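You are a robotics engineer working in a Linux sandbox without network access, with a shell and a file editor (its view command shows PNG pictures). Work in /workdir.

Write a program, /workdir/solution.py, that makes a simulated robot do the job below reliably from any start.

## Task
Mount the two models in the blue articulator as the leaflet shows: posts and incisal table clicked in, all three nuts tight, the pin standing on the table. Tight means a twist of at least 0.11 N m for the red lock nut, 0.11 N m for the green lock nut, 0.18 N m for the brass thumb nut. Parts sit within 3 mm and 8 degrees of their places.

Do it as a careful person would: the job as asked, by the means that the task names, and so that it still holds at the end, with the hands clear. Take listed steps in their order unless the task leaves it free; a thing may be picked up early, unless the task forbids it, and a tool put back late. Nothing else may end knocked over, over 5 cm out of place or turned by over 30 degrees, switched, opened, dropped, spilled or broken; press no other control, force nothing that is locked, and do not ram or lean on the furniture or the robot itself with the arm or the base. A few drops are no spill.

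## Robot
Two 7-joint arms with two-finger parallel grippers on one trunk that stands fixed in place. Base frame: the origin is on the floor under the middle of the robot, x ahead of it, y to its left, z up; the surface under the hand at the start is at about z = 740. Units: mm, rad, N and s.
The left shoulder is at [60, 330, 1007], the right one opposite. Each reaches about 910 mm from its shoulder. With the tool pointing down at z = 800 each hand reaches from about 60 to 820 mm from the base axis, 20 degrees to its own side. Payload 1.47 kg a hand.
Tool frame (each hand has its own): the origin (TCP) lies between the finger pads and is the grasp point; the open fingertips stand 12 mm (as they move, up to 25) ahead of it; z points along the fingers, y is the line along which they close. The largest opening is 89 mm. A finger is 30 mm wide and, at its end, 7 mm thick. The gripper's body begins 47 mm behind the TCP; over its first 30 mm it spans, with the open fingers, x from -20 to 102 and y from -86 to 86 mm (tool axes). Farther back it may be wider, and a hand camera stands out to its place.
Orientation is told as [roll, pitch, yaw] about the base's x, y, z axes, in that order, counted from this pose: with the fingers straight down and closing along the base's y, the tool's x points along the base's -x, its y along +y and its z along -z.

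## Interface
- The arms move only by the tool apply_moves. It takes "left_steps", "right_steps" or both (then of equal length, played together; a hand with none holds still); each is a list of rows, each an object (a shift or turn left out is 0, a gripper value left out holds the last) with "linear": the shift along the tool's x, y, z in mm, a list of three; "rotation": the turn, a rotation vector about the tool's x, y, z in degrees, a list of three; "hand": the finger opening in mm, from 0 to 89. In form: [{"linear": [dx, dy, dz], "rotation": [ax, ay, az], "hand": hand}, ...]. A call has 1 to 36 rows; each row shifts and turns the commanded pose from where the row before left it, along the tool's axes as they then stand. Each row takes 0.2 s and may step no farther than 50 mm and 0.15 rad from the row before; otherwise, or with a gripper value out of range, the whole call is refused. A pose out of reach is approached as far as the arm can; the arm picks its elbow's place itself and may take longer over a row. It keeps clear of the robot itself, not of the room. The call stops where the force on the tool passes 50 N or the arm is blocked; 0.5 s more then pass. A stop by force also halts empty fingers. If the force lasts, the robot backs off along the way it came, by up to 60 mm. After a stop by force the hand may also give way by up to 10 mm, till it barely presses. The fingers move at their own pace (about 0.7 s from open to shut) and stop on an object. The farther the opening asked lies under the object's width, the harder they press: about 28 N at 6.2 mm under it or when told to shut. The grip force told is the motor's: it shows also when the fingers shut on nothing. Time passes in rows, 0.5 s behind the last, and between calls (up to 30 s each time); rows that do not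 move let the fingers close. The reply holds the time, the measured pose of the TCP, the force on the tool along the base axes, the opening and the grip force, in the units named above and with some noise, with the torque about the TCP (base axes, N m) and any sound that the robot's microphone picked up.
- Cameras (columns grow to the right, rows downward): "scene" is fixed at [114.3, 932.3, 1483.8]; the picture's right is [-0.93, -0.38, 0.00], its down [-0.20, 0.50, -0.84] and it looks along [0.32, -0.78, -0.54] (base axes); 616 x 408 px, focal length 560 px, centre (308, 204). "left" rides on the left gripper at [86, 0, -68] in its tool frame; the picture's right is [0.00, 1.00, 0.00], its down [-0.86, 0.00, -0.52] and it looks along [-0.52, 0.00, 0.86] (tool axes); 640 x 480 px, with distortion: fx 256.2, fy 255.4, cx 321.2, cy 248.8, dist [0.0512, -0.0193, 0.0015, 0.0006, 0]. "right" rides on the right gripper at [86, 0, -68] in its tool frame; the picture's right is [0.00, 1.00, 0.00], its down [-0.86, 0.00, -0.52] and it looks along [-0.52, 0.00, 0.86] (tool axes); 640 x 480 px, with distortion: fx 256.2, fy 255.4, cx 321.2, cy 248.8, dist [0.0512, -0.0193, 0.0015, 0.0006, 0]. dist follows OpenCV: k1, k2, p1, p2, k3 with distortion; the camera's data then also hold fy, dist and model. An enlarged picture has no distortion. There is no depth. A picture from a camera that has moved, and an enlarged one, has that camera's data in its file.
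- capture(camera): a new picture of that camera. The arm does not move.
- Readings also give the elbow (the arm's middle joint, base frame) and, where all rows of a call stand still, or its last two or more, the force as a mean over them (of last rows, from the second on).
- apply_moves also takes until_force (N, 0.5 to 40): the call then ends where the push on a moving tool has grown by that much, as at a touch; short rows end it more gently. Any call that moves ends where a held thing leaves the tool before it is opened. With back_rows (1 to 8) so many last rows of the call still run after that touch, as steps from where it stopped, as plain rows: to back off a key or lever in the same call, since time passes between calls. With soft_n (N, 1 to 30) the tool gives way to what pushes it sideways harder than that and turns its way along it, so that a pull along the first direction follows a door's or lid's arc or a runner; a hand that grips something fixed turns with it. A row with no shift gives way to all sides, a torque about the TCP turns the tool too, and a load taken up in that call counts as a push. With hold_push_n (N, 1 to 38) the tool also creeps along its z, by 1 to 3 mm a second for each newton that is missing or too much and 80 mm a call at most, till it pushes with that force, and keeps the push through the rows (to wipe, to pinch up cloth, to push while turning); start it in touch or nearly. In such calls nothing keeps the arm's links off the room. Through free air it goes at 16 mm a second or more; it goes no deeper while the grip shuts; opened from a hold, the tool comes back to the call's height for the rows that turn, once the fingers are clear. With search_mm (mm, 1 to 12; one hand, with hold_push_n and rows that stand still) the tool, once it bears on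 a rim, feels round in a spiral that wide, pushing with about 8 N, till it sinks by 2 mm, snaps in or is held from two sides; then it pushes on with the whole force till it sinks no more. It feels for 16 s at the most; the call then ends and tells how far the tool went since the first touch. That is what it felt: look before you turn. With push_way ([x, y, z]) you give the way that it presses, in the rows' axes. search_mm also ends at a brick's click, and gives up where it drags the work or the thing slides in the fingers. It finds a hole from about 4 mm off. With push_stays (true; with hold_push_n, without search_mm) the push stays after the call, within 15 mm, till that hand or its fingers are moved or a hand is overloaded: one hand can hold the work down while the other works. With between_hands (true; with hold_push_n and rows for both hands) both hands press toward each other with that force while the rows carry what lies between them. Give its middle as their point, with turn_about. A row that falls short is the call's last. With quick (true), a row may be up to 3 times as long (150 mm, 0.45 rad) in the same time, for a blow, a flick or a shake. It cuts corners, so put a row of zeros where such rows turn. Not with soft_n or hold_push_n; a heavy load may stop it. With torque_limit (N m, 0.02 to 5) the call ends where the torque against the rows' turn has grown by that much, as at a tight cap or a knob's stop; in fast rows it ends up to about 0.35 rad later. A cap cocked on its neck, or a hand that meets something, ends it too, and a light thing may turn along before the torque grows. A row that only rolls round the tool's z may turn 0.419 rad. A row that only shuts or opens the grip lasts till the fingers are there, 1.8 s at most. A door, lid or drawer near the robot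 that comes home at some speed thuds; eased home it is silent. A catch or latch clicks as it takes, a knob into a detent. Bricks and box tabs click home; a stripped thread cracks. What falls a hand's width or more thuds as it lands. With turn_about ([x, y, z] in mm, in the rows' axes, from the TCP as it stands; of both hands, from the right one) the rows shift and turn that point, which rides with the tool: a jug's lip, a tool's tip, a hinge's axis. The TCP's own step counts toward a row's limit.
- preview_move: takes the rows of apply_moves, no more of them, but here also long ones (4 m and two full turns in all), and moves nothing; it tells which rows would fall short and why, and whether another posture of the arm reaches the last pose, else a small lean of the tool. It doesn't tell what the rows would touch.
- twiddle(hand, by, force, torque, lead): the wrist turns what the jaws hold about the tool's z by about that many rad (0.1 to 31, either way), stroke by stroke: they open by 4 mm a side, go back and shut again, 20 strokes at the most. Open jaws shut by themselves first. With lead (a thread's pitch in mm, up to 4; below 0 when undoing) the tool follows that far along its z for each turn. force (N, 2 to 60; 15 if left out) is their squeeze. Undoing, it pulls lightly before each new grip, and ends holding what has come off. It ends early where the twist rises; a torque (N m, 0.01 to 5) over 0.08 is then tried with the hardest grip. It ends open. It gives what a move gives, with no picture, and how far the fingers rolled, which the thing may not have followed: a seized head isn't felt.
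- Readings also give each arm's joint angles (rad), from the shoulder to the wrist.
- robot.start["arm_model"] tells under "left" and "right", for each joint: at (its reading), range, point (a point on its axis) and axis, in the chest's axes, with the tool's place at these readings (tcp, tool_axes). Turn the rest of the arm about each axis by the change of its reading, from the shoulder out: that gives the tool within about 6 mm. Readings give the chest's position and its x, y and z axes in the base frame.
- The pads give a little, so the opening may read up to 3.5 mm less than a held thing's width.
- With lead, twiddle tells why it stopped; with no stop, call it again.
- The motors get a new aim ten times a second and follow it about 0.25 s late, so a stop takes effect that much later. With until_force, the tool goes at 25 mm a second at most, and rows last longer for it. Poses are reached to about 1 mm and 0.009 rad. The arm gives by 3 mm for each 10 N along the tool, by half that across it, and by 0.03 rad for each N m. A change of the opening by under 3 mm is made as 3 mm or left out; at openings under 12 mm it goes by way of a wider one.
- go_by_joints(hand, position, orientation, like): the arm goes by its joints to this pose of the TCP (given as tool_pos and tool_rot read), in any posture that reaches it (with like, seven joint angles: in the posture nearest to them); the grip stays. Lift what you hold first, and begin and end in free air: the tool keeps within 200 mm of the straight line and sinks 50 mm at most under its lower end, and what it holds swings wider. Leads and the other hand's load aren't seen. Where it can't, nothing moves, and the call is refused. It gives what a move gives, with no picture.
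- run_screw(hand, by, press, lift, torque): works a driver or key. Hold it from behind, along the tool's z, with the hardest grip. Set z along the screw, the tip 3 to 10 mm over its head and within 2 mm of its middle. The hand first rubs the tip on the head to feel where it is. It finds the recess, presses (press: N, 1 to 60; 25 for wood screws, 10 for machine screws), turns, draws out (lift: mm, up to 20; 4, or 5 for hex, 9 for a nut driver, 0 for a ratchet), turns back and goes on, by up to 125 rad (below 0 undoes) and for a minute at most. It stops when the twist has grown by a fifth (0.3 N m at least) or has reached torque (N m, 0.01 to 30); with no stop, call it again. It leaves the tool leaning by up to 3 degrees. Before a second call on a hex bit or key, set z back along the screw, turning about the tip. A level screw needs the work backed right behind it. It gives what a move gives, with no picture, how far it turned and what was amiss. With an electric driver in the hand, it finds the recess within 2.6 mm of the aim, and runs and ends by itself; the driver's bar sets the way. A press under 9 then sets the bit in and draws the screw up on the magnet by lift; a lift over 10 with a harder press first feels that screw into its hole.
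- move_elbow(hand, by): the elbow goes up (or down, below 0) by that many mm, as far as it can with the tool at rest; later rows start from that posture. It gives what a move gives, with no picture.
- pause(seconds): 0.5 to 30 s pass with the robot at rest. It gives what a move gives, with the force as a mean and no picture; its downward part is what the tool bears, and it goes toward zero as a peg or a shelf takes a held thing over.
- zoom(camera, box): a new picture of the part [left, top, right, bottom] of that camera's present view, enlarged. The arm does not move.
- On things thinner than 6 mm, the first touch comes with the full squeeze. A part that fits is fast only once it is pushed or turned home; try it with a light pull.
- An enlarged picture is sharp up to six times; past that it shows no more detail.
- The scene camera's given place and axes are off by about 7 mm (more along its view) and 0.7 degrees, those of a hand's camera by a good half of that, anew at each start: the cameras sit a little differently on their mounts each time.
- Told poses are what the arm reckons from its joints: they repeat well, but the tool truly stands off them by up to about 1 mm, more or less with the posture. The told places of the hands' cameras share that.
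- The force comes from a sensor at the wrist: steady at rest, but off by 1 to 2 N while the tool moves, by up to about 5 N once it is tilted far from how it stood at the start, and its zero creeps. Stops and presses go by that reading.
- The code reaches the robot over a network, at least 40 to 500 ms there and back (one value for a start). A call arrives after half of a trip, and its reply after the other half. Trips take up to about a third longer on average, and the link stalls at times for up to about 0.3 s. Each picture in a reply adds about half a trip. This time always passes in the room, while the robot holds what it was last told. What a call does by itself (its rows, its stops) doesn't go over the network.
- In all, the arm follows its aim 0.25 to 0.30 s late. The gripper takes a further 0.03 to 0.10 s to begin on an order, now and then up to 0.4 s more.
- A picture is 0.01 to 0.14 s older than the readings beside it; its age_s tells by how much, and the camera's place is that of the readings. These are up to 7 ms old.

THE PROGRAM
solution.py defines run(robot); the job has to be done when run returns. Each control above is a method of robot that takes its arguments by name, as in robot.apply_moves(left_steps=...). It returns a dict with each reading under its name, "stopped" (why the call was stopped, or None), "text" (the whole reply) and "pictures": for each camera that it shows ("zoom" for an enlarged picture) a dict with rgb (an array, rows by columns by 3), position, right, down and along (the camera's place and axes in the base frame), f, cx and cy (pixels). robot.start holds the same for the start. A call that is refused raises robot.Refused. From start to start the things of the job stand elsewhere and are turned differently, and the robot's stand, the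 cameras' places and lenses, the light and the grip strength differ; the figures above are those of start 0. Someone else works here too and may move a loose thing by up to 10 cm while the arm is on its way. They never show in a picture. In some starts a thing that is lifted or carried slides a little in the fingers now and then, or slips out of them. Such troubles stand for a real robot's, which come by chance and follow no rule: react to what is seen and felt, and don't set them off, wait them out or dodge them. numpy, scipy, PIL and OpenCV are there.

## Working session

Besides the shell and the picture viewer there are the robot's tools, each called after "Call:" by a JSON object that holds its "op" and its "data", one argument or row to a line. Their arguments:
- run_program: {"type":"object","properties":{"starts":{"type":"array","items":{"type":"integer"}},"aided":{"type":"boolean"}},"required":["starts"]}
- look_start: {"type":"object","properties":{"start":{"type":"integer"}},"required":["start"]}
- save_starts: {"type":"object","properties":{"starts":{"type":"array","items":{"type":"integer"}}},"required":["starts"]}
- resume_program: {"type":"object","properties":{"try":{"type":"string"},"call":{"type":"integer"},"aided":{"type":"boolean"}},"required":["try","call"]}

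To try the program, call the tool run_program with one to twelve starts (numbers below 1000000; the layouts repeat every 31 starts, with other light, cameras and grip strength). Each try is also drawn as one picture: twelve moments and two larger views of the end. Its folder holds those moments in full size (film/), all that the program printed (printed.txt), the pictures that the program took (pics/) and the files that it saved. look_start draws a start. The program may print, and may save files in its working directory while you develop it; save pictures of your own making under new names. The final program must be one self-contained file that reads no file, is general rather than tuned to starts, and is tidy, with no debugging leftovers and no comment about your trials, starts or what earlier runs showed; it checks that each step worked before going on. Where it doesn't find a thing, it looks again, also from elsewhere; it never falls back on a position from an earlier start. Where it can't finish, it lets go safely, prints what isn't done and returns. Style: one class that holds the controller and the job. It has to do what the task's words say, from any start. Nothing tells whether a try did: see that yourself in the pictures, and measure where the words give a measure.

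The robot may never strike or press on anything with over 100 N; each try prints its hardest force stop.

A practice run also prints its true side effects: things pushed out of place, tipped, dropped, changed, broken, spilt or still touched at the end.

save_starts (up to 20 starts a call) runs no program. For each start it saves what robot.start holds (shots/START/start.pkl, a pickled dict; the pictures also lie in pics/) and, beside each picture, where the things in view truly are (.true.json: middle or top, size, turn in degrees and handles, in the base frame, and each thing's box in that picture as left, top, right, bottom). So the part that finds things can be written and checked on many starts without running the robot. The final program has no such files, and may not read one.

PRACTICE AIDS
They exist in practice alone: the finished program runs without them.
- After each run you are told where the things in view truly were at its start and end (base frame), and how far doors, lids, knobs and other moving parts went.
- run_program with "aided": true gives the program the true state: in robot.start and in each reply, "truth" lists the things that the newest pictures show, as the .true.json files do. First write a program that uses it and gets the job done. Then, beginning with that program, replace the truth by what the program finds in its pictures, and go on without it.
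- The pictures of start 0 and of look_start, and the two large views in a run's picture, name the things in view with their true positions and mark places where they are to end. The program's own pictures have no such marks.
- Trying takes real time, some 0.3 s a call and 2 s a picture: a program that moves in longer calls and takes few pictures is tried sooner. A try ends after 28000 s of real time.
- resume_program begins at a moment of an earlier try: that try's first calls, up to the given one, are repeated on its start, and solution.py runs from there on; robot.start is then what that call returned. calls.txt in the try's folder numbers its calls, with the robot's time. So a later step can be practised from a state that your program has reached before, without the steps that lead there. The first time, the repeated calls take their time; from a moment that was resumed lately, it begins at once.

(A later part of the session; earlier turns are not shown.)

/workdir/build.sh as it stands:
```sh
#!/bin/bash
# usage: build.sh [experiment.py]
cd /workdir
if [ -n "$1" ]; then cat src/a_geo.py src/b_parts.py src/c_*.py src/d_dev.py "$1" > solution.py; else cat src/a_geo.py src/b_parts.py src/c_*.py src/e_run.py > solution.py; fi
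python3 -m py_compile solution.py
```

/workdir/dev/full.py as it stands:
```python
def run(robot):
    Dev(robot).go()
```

Call:
{"op": "run_program", "data": {
  "starts": [16,17,18,19,20,21,22,23,24,25,26,27],
  "aided": false
}}

```text
start 16: the program ran to its end; ended at 1502 s after 578 calls; force stops 0; side effects: none; picture: runs/040_start16/film.png
truly, at the start (base frame, mm): articulator frame middle [589.0, -160.0, 750.0], turned -114.0 degrees; incisal pin middle [762.0, -8.0, 789.0], turned -90.0 degrees; black mounting plate middle [374.0, -1.0, 746.0], turned 174.0 degrees; white mounting plate middle [669.0, 136.0, 755.0], turned -95.0 degrees; yellow lower model middle [526.0, 166.0, 752.0], turned -88.0 degrees; purple bite record middle [410.0, -305.0, 744.0], turned -138.0 degrees; green upper model middle [606.0, -18.0, 754.0], turned -158.0 degrees; upper arm middle [697.0, -383.0, 748.0], turned 121.0 degrees; red post middle [765.0, 39.0, 793.0], turned -90.0 degrees; red lock nut middle [463.0, -201.0, 747.0], turned -171.0 degrees; green post middle [765.0, 91.0, 793.0], turned -90.0 degrees; green lock nut middle [495.0, -354.0, 747.0], turned 59.0 degrees; incisal table middle [748.0, -103.0, 747.0], turned -138.0 degrees; brass thumb nut middle [720.0, -175.0, 747.0], turned 136.0 degrees; small steel ring middle [549.0, 245.0, 767.0], turned -90.0 degrees; yellow silicone ring middle [634.0, 245.0, 767.0], turned -90.0 degrees
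truly, at the end (base frame, mm): articulator frame middle [590.0, -159.0, 750.0], turned -115.0 degrees; incisal pin middle [541.0, -136.0, 810.0], turned -145.0 degrees; black mounting plate middle [596.0, -162.0, 758.0], turned -116.0 degrees; white mounting plate middle [596.0, -162.0, 824.0], turned -120.0 degrees; yellow lower model middle [595.0, -162.0, 772.0], turned -117.0 degrees; purple bite record middle [592.0, -161.0, 784.0], turned -118.0 degrees; green upper model middle [595.0, -162.0, 800.0], turned -120.0 degrees; upper arm middle [588.0, -159.0, 825.0], turned -115.0 degrees; red post middle [663.0, -143.0, 791.0], turned -115.0 degrees; red lock nut middle [670.0, -146.0, 833.0], turned -42.0 degrees; green post middle [625.0, -226.0, 791.0], turned -115.0 degrees; green lock nut middle [631.0, -229.0, 833.0], turned 4.0 degrees; incisal table middle [540.0, -136.0, 760.0], turned -115.0 degrees; brass thumb nut middle [596.0, -162.0, 832.0], turned -145.0 degrees; three-tooth segment middle [570.0, -518.0, 765.0], turned -90.0 degrees; bridge die middle [569.0, -552.0, 763.0], turned -90.0 degrees
All parts are mounted.

start 17: the program ran to its end; ended at 2026 s after 772 calls; force stops 0; side effects: none; picture: runs/040_start17/film.png
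truly, at the start (base frame, mm): articulator frame middle [564.0, 6.0, 750.0], turned -94.0 degrees; incisal pin middle [668.0, 170.0, 789.0], turned -76.0 degrees; black mounting plate middle [546.0, 213.0, 746.0], turned 55.0 degrees; white mounting plate middle [785.0, 290.0, 755.0], turned -34.0 degrees; yellow lower model middle [361.0, 231.0, 752.0], turned -63.0 degrees; purple bite record middle [397.0, 24.0, 744.0], turned 167.0 degrees; green upper model middle [374.0, -62.0, 754.0], turned -5.0 degrees; upper arm middle [648.0, -174.0, 748.0], turned -11.0 degrees; red post middle [659.0, 216.0, 793.0], turned -76.0 degrees; red lock nut middle [473.0, 224.0, 747.0], turned 136.0 degrees; green post middle [647.0, 266.0, 793.0], turned -76.0 degrees; green lock nut middle [548.0, -203.0, 747.0], turned -4.0 degrees; incisal table middle [450.0, -87.0, 747.0], turned 57.0 degrees; brass thumb nut middle [455.0, -238.0, 747.0], turned -27.0 degrees; premolar die middle [519.0, -334.0, 763.0], turned -90.0 degrees; three-tooth segment middle [520.0, -368.0, 765.0], turned -90.0 degrees
truly, at the end (base frame, mm): articulator frame middle [564.0, 5.0, 750.0], turned -95.0 degrees; incisal pin middle [509.0, 11.0, 810.0], turned -35.0 degrees; black mounting plate middle [571.0, 4.0, 758.0], turned -96.0 degrees; white mounting plate middle [571.0, 4.0, 824.0], turned -101.0 degrees; yellow lower model middle [569.0, 4.0, 772.0], turned -97.0 degrees; purple bite record middle [566.0, 4.0, 784.0], turned -98.0 degrees; green upper model middle [569.0, 4.0, 800.0], turned -100.0 degrees; upper arm middle [562.0, 5.0, 825.0], turned -96.0 degrees; red post middle [628.0, 46.0, 791.0], turned -95.0 degrees; red lock nut middle [635.0, 45.0, 833.0], turned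 135.0 degrees; green post middle [619.0, -46.0, 791.0], turned -95.0 degrees; green lock nut middle [626.0, -47.0, 833.0], turned -69.0 degrees; incisal table middle [509.0, 10.0, 760.0], turned -6.0 degrees; brass thumb nut middle [571.0, 4.0, 832.0], turned -71.0 degrees; large steel ring middle [499.0, 475.0, 767.0], turned -90.0 degrees; left incisor segment middle [519.0, -436.0, 765.0], turned -90.0 degrees
All parts are mounted.

start 18: the program ran to its end; ended at 1797 s after 696 calls; force stops 0; side effects: none; picture: runs/040_start18/film.png
truly, at the start (base frame, mm): articulator frame middle [483.0, -54.0, 750.0], turned 168.0 degrees; incisal pin middle [739.0, 68.0, 789.0], turned -97.0 degrees; black mounting plate middle [683.0, -192.0, 746.0], turned 42.0 degrees; white mounting plate middle [463.0, 162.0, 755.0], turned -152.0 degrees; yellow lower model middle [607.0, 187.0, 752.0], turned -38.0 degrees; purple bite record middle [385.0, -370.0, 744.0], turned 73.0 degrees; green upper model middle [673.0, -75.0, 754.0], turned -175.0 degrees; upper arm middle [611.0, -314.0, 748.0], turned 85.0 degrees; red post middle [747.0, 114.0, 793.0], turned -97.0 degrees; red lock nut middle [543.0, -194.0, 747.0], turned 54.0 degrees; green post middle [754.0, 166.0, 793.0], turned -97.0 degrees; green lock nut middle [731.0, -289.0, 747.0], turned 178.0 degrees; incisal table middle [476.0, -187.0, 747.0], turned -58.0 degrees; brass thumb nut middle [606.0, -109.0, 747.0], turned -79.0 degrees; premolar die middle [569.0, -434.0, 763.0], turned -90.0 degrees; small steel ring middle [549.0, 295.0, 767.0], turned -90.0 degrees
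truly, at the end (base frame, mm): articulator frame middle [482.0, -55.0, 750.0], turned 168.0 degrees; incisal pin middle [495.0, -1.0, 810.0], turned -163.0 degrees; black mounting plate middle [481.0, -61.0, 758.0], turned -13.0 degrees; white mounting plate middle [482.0, -62.0, 824.0], turned 164.0 degrees; yellow lower model middle [481.0, -61.0, 772.0], turned 166.0 degrees; green upper model middle [482.0, -61.0, 800.0], turned 163.0 degrees; upper arm middle [484.0, -54.0, 825.0], turned 168.0 degrees; red post middle [514.0, -123.0, 791.0], turned 168.0 degrees; red lock nut middle [513.0, -130.0, 833.0], turned 132.0 degrees; green post middle [424.0, -104.0, 791.0], turned 168.0 degrees; green lock nut middle [423.0, -111.0, 833.0], turned 112.0 degrees; incisal table middle [493.0, -1.0, 760.0], turned -102.0 degrees; brass thumb nut middle [482.0, -62.0, 832.0], turned -72.0 degrees; left incisor segment middle [570.0, -536.0, 765.0], turned -90.0 degrees; bridge die middle [569.0, -502.0, 763.0], turned -90.0 degrees; three-tooth segment middle [570.0, -468.0, 765.0], turned -90.0 degrees
All parts are mounted.

start 19: the program ran to its end; ended at 1464 s after 579 calls; force stops 0; side effects: none; picture: runs/040_start19/film.png
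truly, at the start (base frame, mm): articulator frame middle [621.0, -56.0, 750.0], turned -105.0 degrees; incisal pin middle [749.0, 112.0, 789.0], turned -78.0 degrees; black mounting plate middle [561.0, 94.0, 746.0], turned 29.0 degrees; white mounting plate middle [437.0, 161.0, 755.0], turned -83.0 degrees; yellow lower model middle [588.0, 196.0, 752.0], turned -27.0 degrees; purple bite record middle [435.0, -206.0, 744.0], turned 113.0 degrees; green upper model middle [460.0, 25.0, 754.0], turned 173.0 degrees; upper arm middle [693.0, -287.0, 748.0], turned -94.0 degrees; red post middle [742.0, 158.0, 793.0], turned -78.0 degrees; red lock nut middle [651.0, 119.0, 747.0], turned -159.0 degrees; green post middle [732.0, 209.0, 793.0], turned -78.0 degrees; green lock nut middle [357.0, -219.0, 747.0], turned 32.0 degrees; incisal table middle [778.0, -14.0, 747.0], turned -28.0 degrees; brass thumb nut middle [715.0, -175.0, 747.0], turned -69.0 degrees; small steel ring middle [549.0, 295.0, 767.0], turned -90.0 degrees; large steel ring middle [549.0, 375.0, 767.0], turned -90.0 degrees
truly, at the end (base frame, mm): articulator frame middle [605.0, -65.0, 750.0], turned -106.0 degrees; incisal pin middle [552.0, -50.0, 810.0], turned -75.0 degrees; black mounting plate middle [611.0, -67.0, 758.0], turned 73.0 degrees; white mounting plate middle [611.0, -68.0, 824.0], turned 69.0 degrees; yellow lower model middle [610.0, -67.0, 772.0], turned -107.0 degrees; purple bite record middle [607.0, -66.0, 784.0], turned -109.0 degrees; green upper model middle [610.0, -68.0, 800.0], turned -110.0 degrees; upper arm middle [603.0, -65.0, 825.0], turned -106.0 degrees; red post middle [675.0, -37.0, 791.0], turned -106.0 degrees; red lock nut middle [682.0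, -39.0, 833.0], turned 32.0 degrees; green post middle [650.0, -125.0, 791.0], turned -106.0 degrees; green lock nut middle [657.0, -127.0, 833.0], turned -45.0 degrees; brass thumb nut middle [611.0, -68.0, 832.0], turned -94.0 degrees; left incisor segment middle [570.0, -536.0, 765.0], turned -90.0 degrees; bridge die middle [569.0, -502.0, 763.0], turned -90.0 degrees; three-tooth segment middle [570.0, -468.0, 765.0], turned -90.0 degrees
All parts are mounted.

start 20: the program ran to its end; ended at 1396 s after 521 calls; force stops 0; side effects: none; picture: runs/040_start20/film.png
truly, at the start (base frame, mm): articulator frame middle [572.0, -67.0, 750.0], turned -84.0 degrees; incisal pin middle [712.0, 98.0, 789.0], turned -79.0 degrees; black mounting plate middle [535.0, 230.0, 746.0], turned -87.0 degrees; white mounting plate middle [326.0, 25.0, 755.0], turned -37.0 degrees; yellow lower model middle [548.0, 115.0, 752.0], turned 82.0 degrees; purple bite record middle [396.0, -114.0, 744.0], turned -27.0 degrees; green upper model middle [474.0, -302.0, 754.0], turned -27.0 degrees; upper arm middle [659.0, -267.0, 748.0], turned 150.0 degrees; red post middle [706.0, 144.0, 793.0], turned -79.0 degrees; red lock nut middle [650.0, 39.0, 747.0], turned 81.0 degrees; green post middle [695.0, 195.0, 793.0], turned -79.0 degrees; green lock nut middle [660.0, -404.0, 747.0], turned 5.0 degrees; incisal table middle [453.0, -40.0, 747.0], turned 57.0 degrees; brass thumb nut middle [711.0, -68.0, 747.0], turned -82.0 degrees; small steel ring middle [499.0, 295.0, 767.0], turned -90.0 degrees; yellow silicone ring middle [584.0, 295.0, 767.0], turned -90.0 degrees
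truly, at the end (base frame, mm): articulator frame middle [572.0, -67.0, 750.0], turned -85.0 degrees; incisal pin middle [516.0, -73.0, 810.0], turned 5.0 degrees; black mounting plate middle [579.0, -67.0, 758.0], turned -86.0 degrees; white mounting plate middle [578.0, -68.0, 824.0], turned 90.0 degrees; yellow lower model middle [578.0, -67.0, 772.0], turned -88.0 degrees; purple bite record middle [574.0, -67.0, 784.0], turned -88.0 degrees; green upper model middle [577.0, -68.0, 800.0], turned -90.0 degrees; upper arm middle [569.0, -68.0, 825.0], turned -85.0 degrees; red post middle [628.0, -16.0, 791.0], turned -85.0 degrees; red lock nut middle [635.0, -16.0, 833.0], turned -120.0 degrees; green post middle [635.0, -108.0, 791.0], turned -85.0 degrees; green lock nut middle [642.0, -107.0, 833.0], turned 14.0 degrees; incisal table middle [517.0, -72.0, 760.0], turned 4.0 degrees; brass thumb nut middle [578.0, -68.0, 832.0], turned -147.0 degrees; left incisor segment middle [520.0, -536.0, 765.0], turned -90.0 degrees; bridge die middle [519.0, -502.0, 763.0], turned -90.0 degrees
All parts are mounted.

start 21: the program ran to its end; ended at 1355 s after 539 calls; force stops 0; side effects: none; picture: runs/040_start21/film.png
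truly, at the start (base frame, mm): articulator frame middle [569.0, -23.0, 750.0], turned -80.0 degrees; incisal pin middle [668.0, 118.0, 789.0], turned -111.0 degrees; black mounting plate middle [386.0, 228.0, 746.0], turned -78.0 degrees; white mounting plate middle [565.0, 234.0, 755.0], turned -176.0 degrees; yellow lower model middle [359.0, -83.0, 752.0], turned 90.0 degrees; purple bite record middle [404.0, -214.0, 744.0], turned -80.0 degrees; green upper model middle [710.0, -73.0, 754.0], turned -115.0 degrees; upper arm middle [554.0, -195.0, 748.0], turned -81.0 degrees; red post middle [688.0, 161.0, 793.0], turned -111.0 degrees; red lock nut middle [528.0, 102.0, 747.0], turned -124.0 degrees; green post middle [707.0, 209.0, 793.0], turned -111.0 degrees; green lock nut middle [367.0, 4.0, 747.0], turned -37.0 degrees; incisal table middle [506.0, 196.0, 747.0], turned 79.0 degrees; brass thumb nut middle [453.0, -315.0, 747.0], turned -144.0 degrees; small steel ring middle [499.0, 345.0, 767.0], turned -90.0 degrees; yellow silicone ring middle [584.0, 345.0, 767.0], turned -90.0 degrees
truly, at the end (base frame, mm): articulator frame middle [568.0, -22.0, 750.0], turned -81.0 degrees; incisal pin middle [514.0, -30.0, 810.0], turned 160.0 degrees; black mounting plate middle [575.0, -21.0, 758.0], turned -82.0 degrees; white mounting plate middle [575.0, -20.0, 824.0], turned -85.0 degrees; yellow lower model middle [574.0, -21.0, 772.0], turned -84.0 degrees; purple bite record middle [571.0, -21.0, 784.0], turned -83.0 degrees; green upper model middle [574.0, -21.0, 800.0], turned -85.0 degrees; upper arm middle [567.0, -22.0, 825.0], turned -81.0 degrees; red post middle [619.0, 33.0, 791.0], turned -81.0 degrees; red lock nut middle [627.0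, 34.0, 833.0], turned 155.0 degrees; green post middle [634.0, -58.0, 791.0], turned -81.0 degrees; green lock nut middle [641.0, -57.0, 833.0], turned -113.0 degrees; incisal table middle [513.0, -31.0, 760.0], turned 99.0 degrees; brass thumb nut middle [575.0, -20.0, 832.0], turned -82.0 degrees; left incisor segment middle [520.0, -486.0, 765.0], turned -90.0 degrees; bridge die middle [519.0, -452.0, 763.0], turned -90.0 degrees
All parts are mounted.

start 22: the program ran to its end; ended at 1409 s after 590 calls; force stops 0; side effects: none; picture: runs/040_start22/film.png
truly, at the start (base frame, mm): articulator frame middle [586.0, -41.0, 750.0], turned -91.0 degrees; incisal pin middle [744.0, 97.0, 789.0], turned -77.0 degrees; black mounting plate middle [639.0, 118.0, 746.0], turned 9.0 degrees; white mounting plate middle [493.0, 97.0, 755.0], turned -42.0 degrees; yellow lower model middle [744.0, -9.0, 752.0], turned -50.0 degrees; purple bite record middle [374.0, -177.0, 744.0], turned 93.0 degrees; green upper model middle [473.0, -190.0, 754.0], turned 138.0 degrees; upper arm middle [665.0, -282.0, 748.0], turned -89.0 degrees; red post middle [736.0, 143.0, 793.0], turned -77.0 degrees; red lock nut middle [655.0, -164.0, 747.0], turned -92.0 degrees; green post middle [724.0, 194.0, 793.0], turned -77.0 degrees; green lock nut middle [705.0, -168.0, 747.0], turned -150.0 degrees; incisal table middle [638.0, -383.0, 747.0], turned -4.0 degrees; brass thumb nut middle [764.0, -203.0, 747.0], turned -92.0 degrees; premolar die middle [569.0, -434.0, 763.0], turned -90.0 degrees; three-tooth segment middle [570.0, -468.0, 765.0], turned -90.0 degrees
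truly, at the end (base frame, mm): articulator frame middle [585.0, -39.0, 750.0], turned -90.0 degrees; incisal pin middle [531.0, -40.0, 810.0], turned -60.0 degrees; black mounting plate middle [592.0, -40.0, 758.0], turned 89.0 degrees; white mounting plate middle [592.0, -41.0, 824.0], turned -95.0 degrees; yellow lower model middle [591.0, -40.0, 772.0], turned -93.0 degrees; upper arm middle [584.0, -41.0, 825.0], turned -91.0 degrees; red post middle [645.0, 7.0, 791.0], turned -90.0 degrees; green post middle [645.0, -85.0, 791.0], turned -90.0 degrees; green lock nut middle [652.0, -85.0, 833.0], turned 150.0 degrees; brass thumb nut middle [592.0, -41.0, 832.0], turned 20.0 degrees; left incisor segment middle [570.0, -536.0, 765.0], turned -90.0 degrees; bridge die middle [569.0, -502.0, 763.0], turned -90.0 degrees; three-tooth segment middle [570.0, -468.0, 765.0], turned -90.0 degrees; die rack middle [569.0, -485.0, 749.0], turned -90.0 degrees; premolar die middle [569.0, -434.0, 763.0], turned -90.0 degrees; ring carrier middle [599.0, 510.0, 747.0], turned -90.0 degrees
All parts are mounted.

start 23: the program ran to its end; ended at 1853 s after 852 calls; force stops 0; side effects: none; picture: runs/040_start23/film.png
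truly, at the start (base frame, mm): articulator frame middle [629.0, -172.0, 750.0], turned -97.0 degrees; incisal pin middle [761.0, -18.0, 789.0], turned -89.0 degrees; black mounting plate middle [425.0, -118.0, 746.0], turned 128.0 degrees; white mounting plate middle [734.0, 172.0, 755.0], turned 13.0 degrees; yellow lower model middle [603.0, 139.0, 752.0], turned 60.0 degrees; purple bite record middle [495.0, -428.0, 744.0], turned -10.0 degrees; green upper model middle [602.0, 41.0, 754.0], turned 179.0 degrees; upper arm middle [720.0, -356.0, 748.0], turned 175.0 degrees; red post middle [763.0, 29.0, 793.0], turned -89.0 degrees; red lock nut middle [500.0, -80.0, 747.0], turned 163.0 degrees; green post middle [762.0, 81.0, 793.0], turned -89.0 degrees; green lock nut middle [756.0, -168.0, 747.0], turned -72.0 degrees; incisal table middle [458.0, -231.0, 747.0], turned -164.0 degrees; brass thumb nut middle [587.0, -299.0, 747.0], turned 61.0 degrees; small steel ring middle [549.0, 245.0, 767.0], turned -90.0 degrees; yellow silicone ring middle [634.0, 245.0, 767.0], turned -90.0 degrees
truly, at the end (base frame, mm): articulator frame middle [629.0, -172.0, 750.0], turned -97.0 degrees; incisal pin middle [761.0, -18.0, 789.0], turned -89.0 degrees; black mounting plate middle [636.0, -173.0, 758.0], turned 82.0 degrees; white mounting plate middle [637.0, -173.0, 824.0], turned 82.0 degrees; yellow lower model middle [635.0, -173.0, 772.0], turned -97.0 degrees; purple bite record middle [632.0, -172.0, 784.0], turned -98.0 degrees; green upper model middle [635.0, -173.0, 800.0], turned -98.0 degrees; upper arm middle [732.0, -348.0, 748.0], turned 175.0 degrees; red post middle [694.0, -134.0, 791.0], turned -97.0 degrees; red lock nut middle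 [500.0, -80.0, 747.0], turned 163.0 degrees; green post middle [682.0, -225.0, 791.0], turned -97.0 degrees; green lock nut middle [756.0, -168.0, 747.0], turned -72.0 degrees; incisal table middle [574.0, -165.0, 760.0], turned 173.0 degrees; brass thumb nut middle [587.0, -299.0, 747.0], turned 61.0 degrees; three-tooth segment middle [570.0, -518.0, 765.0], turned -90.0 degrees; bridge die middle [569.0, -552.0, 763.0], turned -90.0 degrees
Stopped: the upper arm does not go into its seat. Not done: upper arm, green nut, red nut, brass nut, pin

start 24: the program ran to its end; ended at 1208 s after 502 calls; force stops 0; side effects: none; picture: runs/040_start24/film.png
truly, at the start (base frame, mm): articulator frame middle [538.0, -3.0, 750.0], turned -99.0 degrees; incisal pin middle [690.0, 106.0, 789.0], turned -97.0 degrees; black mounting plate middle [701.0, -103.0, 746.0], turned -38.0 degrees; white mounting plate middle [343.0, 59.0, 755.0], turned -24.0 degrees; yellow lower model middle [352.0, -26.0, 752.0], turned 97.0 degrees; purple bite record middle [426.0, -206.0, 744.0], turned -143.0 degrees; green upper model middle [569.0, 150.0, 754.0], turned -35.0 degrees; upper arm middle [601.0, -240.0, 748.0], turned -79.0 degrees; red post middle [698.0, 152.0, 793.0], turned -97.0 degrees; red lock nut middle [411.0, 126.0, 747.0], turned -56.0 degrees; green post middle [704.0, 204.0, 793.0], turned -97.0 degrees; green lock nut middle [441.0, -332.0, 747.0], turned -60.0 degrees; incisal table middle [554.0, -134.0, 747.0], turned -154.0 degrees; brass thumb nut middle [474.0, 101.0, 747.0], turned 73.0 degrees; small steel ring middle [499.0, 345.0, 767.0], turned -90.0 degrees; yellow silicone ring middle [584.0, 345.0, 767.0],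 turned -90.0 degrees
truly, at the end (base frame, mm): articulator frame middle [321.0, -90.0, 750.0], turned -121.0 degrees; incisal pin middle [690.0, 106.0, 789.0], turned -96.0 degrees; black mounting plate middle [327.0, -94.0, 758.0], turned -121.0 degrees; white mounting plate middle [313.0, 98.0, 752.0], turned 82.0 degrees; yellow lower model middle [305.0, -88.0, 772.0], turned -115.0 degrees; purple bite record middle [391.0, 83.0, 744.0], turned -130.0 degrees; green upper model middle [217.0, 56.0, 754.0], turned -120.0 degrees; upper arm middle [601.0, -240.0, 748.0], turned -79.0 degrees; red post middle [396.0, -81.0, 792.0], turned -121.0 degrees; red lock nut middle [411.0, 126.0, 747.0], turned -56.0 degrees; green post middle [349.0, -160.0, 791.0], turned -121.0 degrees; green lock nut middle [441.0, -332.0, 747.0], turned -60.0 degrees; incisal table middle [274.0, -62.0, 760.0], turned 59.0 degrees; brass thumb nut middle [474.0, 101.0, 747.0], turned 73.0 degrees; left incisor segment middle [520.0, -486.0, 765.0], turned -90.0 degrees; bridge die middle [519.0, -452.0, 763.0], turned -90.0 degrees
Stopped: cannot find the frame. Not done: red post, upper arm, green nut, red nut, brass nut, pin

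start 25: the program ran to its end; ended at 2483 s after 985 calls; force stops 0; side effects: none; picture: runs/040_start25/film.png
truly, at the start (base frame, mm): articulator frame middle [487.0, -94.0, 750.0], turned 93.0 degrees; incisal pin middle [713.0, -31.0, 789.0], turned -71.0 degrees; black mounting plate middle [590.0, 130.0, 746.0], turned 167.0 degrees; white mounting plate middle [501.0, 57.0, 755.0], turned 173.0 degrees; yellow lower model middle [616.0, -138.0, 752.0], turned 63.0 degrees; purple bite record middle [447.0, -277.0, 744.0], turned -94.0 degrees; green upper model middle [861.0, 157.0, 754.0], turned -160.0 degrees; upper arm middle [573.0, -277.0, 748.0], turned -114.0 degrees; red post middle [700.0, 14.0, 793.0], turned -71.0 degrees; red lock nut middle [699.0, -151.0, 747.0], turned -5.0 degrees; green post middle [683.0, 63.0, 793.0], turned -71.0 degrees; green lock nut middle [472.0, -425.0, 747.0], turned 95.0 degrees; incisal table middle [615.0, 2.0, 747.0], turned -139.0 degrees; brass thumb nut middle [347.0, -185.0, 747.0], turned 48.0 degrees; small steel ring middle [499.0, 245.0, 767.0], turned -90.0 degrees; large steel ring middle [499.0, 325.0, 767.0], turned -90.0 degrees
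truly, at the end (base frame, mm): articulator frame middle [486.0, -94.0, 750.0], turned 92.0 degrees; incisal pin middle [542.0, -92.0, 810.0], turned -117.0 degrees; black mounting plate middle [480.0, -94.0, 758.0], turned 92.0 degrees; white mounting plate middle [480.0, -94.0, 824.0], turned 87.0 degrees; yellow lower model middle [481.0, -93.0, 772.0], turned 91.0 degrees; purple bite record middle [484.0, -93.0, 784.0], turned 89.0 degrees; green upper model middle [481.0, -93.0, 800.0], turned 87.0 degrees; upper arm middle [489.0, -93.0, 825.0], turned 92.0 degrees; red post middle [429.0, -142.0, 791.0], turned 92.0 degrees; red lock nut middle [421.0, -142.0, 833.0], turned 179.0 degrees; green post middle [425.0, -50.0, 791.0], turned 92.0 degrees; incisal table middle [542.0, -92.0, 760.0], turned 2.0 degrees; brass thumb nut middle [480.0, -94.0, 832.0], turned 124.0 degrees; three-tooth segment middle [520.0, -518.0, 765.0], turned -90.0 degrees; bridge die middle [519.0, -552.0, 763.0], turned -90.0 degrees; left incisor segment middle [520.0, -586.0, 765.0], turned -90.0 degrees
All parts are mounted.

start 26: the program ran to its end; ended at 840 s after 423 calls; force stops 1, the hardest at 50 N; side effects: none; picture: runs/040_start26/film.png
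truly, at the start (base frame, mm): articulator frame middle [621.0, -3.0, 750.0], turned -84.0 degrees; incisal pin middle [661.0, 129.0, 789.0], turned -111.0 degrees; black mounting plate middle [765.0, 43.0, 746.0], turned -17.0 degrees; white mounting plate middle [550.0, 149.0, 755.0], turned -174.0 degrees; yellow lower model middle [458.0, 194.0, 752.0], turned 126.0 degrees; purple bite record middle [432.0, -178.0, 744.0], turned -167.0 degrees; green upper model middle [426.0, -58.0, 754.0], turned -12.0 degrees; upper arm middle [621.0, -228.0, 748.0], turned 94.0 degrees; red post middle [681.0, 171.0, 793.0], turned -111.0 degrees; red lock nut middle [699.0, -133.0, 747.0], turned -79.0 degrees; green post middle [699.0, 220.0, 793.0], turned -111.0 degrees; green lock nut middle [688.0, -347.0, 747.0], turned 135.0 degrees; incisal table middle [557.0, -131.0, 747.0], turned -176.0 degrees; brass thumb nut middle [376.0, -308.0, 747.0], turned 46.0 degrees; small steel ring middle [549.0, 345.0, 767.0], turned -90.0 degrees; yellow silicone ring middle [634.0, 345.0, 767.0], turned -90.0 degrees
truly, at the end (base frame, mm): articulator frame middle [612.0, -9.0, 750.0], turned -89.0 degrees; incisal pin middle [614.0, 63.0, 789.0], turned -164.0 degrees; black mounting plate middle [619.0, -9.0, 758.0], turned -88.0 degrees; white mounting plate middle [619.0, -9.0, 824.0], turned -88.0 degrees; yellow lower model middle [618.0, -8.0, 772.0], turned -88.0 degrees; purple bite record middle [615.0, -8.0, 784.0], turned -87.0 degrees; green upper model middle [618.0, -8.0, 800.0], turned -88.0 degrees; upper arm middle [621.0, -228.0, 748.0], turned 94.0 degrees; red post middle [665.0, 38.0, 791.0], turned 91.0 degrees; red lock nut middle [699.0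, -133.0, 747.0], turned -79.0 degrees; green post middle [673.0, -54.0, 791.0], turned -89.0 degrees; green lock nut middle [688.0, -347.0, 747.0], turned 135.0 degrees; incisal table middle [557.0, -10.0, 760.0], turned -179.0 degrees; brass thumb nut middle [376.0, -308.0, 747.0], turned 46.0 degrees; left incisor segment middle [570.0, -486.0, 765.0], turned -90.0 degrees; large steel ring middle [549.0, 425.0, 767.0], turned -90.0 degrees
Stopped: the red post does not click in. Not done: red post, upper arm, green nut, red nut, brass nut, pin

start 27: the program ran to its end; ended at 1643 s after 641 calls; force stops 0; side effects: none; picture: runs/040_start27/film.png
truly, at the start (base frame, mm): articulator frame middle [563.0, -44.0, 750.0], turned -90.0 degrees; incisal pin middle [684.0, 127.0, 789.0], turned -88.0 degrees; black mounting plate middle [688.0, 7.0, 746.0], turned -32.0 degrees; white mounting plate middle [330.0, 94.0, 755.0], turned -81.0 degrees; yellow lower model middle [578.0, 252.0, 752.0], turned 146.0 degrees; purple bite record middle [530.0, -193.0, 744.0], turned 106.0 degrees; green upper model middle [545.0, 136.0, 754.0], turned -179.0 degrees; upper arm middle [679.0, -255.0, 748.0], turned -63.0 degrees; red post middle [686.0, 173.0, 793.0], turned -88.0 degrees; red lock nut middle [691.0, -87.0, 747.0], turned 16.0 degrees; green post middle [684.0, 225.0, 793.0], turned -88.0 degrees; green lock nut middle [644.0, -142.0, 747.0], turned -63.0 degrees; incisal table middle [472.0, 81.0, 747.0], turned 133.0 degrees; brass thumb nut middle [440.0, -69.0, 747.0], turned -90.0 degrees; small steel ring middle [499.0, 345.0, 767.0], turned -90.0 degrees; yellow silicone ring middle [584.0, 345.0, 767.0], turned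 -90.0 degrees
truly, at the end (base frame, mm): articulator frame middle [564.0, -43.0, 750.0], turned -90.0 degrees; incisal pin middle [508.0, -46.0, 810.0], turned -29.0 degrees; black mounting plate middle [571.0, -44.0, 758.0], turned -90.0 degrees; white mounting plate middle [571.0, -45.0, 824.0], turned -93.0 degrees; yellow lower model middle [570.0, -44.0, 772.0], turned -91.0 degrees; purple bite record middle [567.0, -44.0, 784.0], turned -92.0 degrees; green upper model middle [569.0, -45.0, 800.0], turned -94.0 degrees; upper arm middle [562.0, -45.0, 825.0], turned -89.0 degrees; red post middle [623.0, 3.0, 791.0], turned -90.0 degrees; red lock nut middle [630.0, 3.0, 833.0], turned -38.0 degrees; green post middle [624.0, -89.0, 791.0], turned -89.0 degrees; green lock nut middle [631.0, -89.0, 833.0], turned -88.0 degrees; incisal table middle [509.0, -44.0, 760.0], turned -90.0 degrees; brass thumb nut middle [571.0, -45.0, 832.0], turned 165.0 degrees; left incisor segment middle [519.0, -486.0, 765.0], turned -90.0 degrees; bridge die middle [519.0, -452.0, 763.0], turned -90.0 degrees
All parts are mounted.
```

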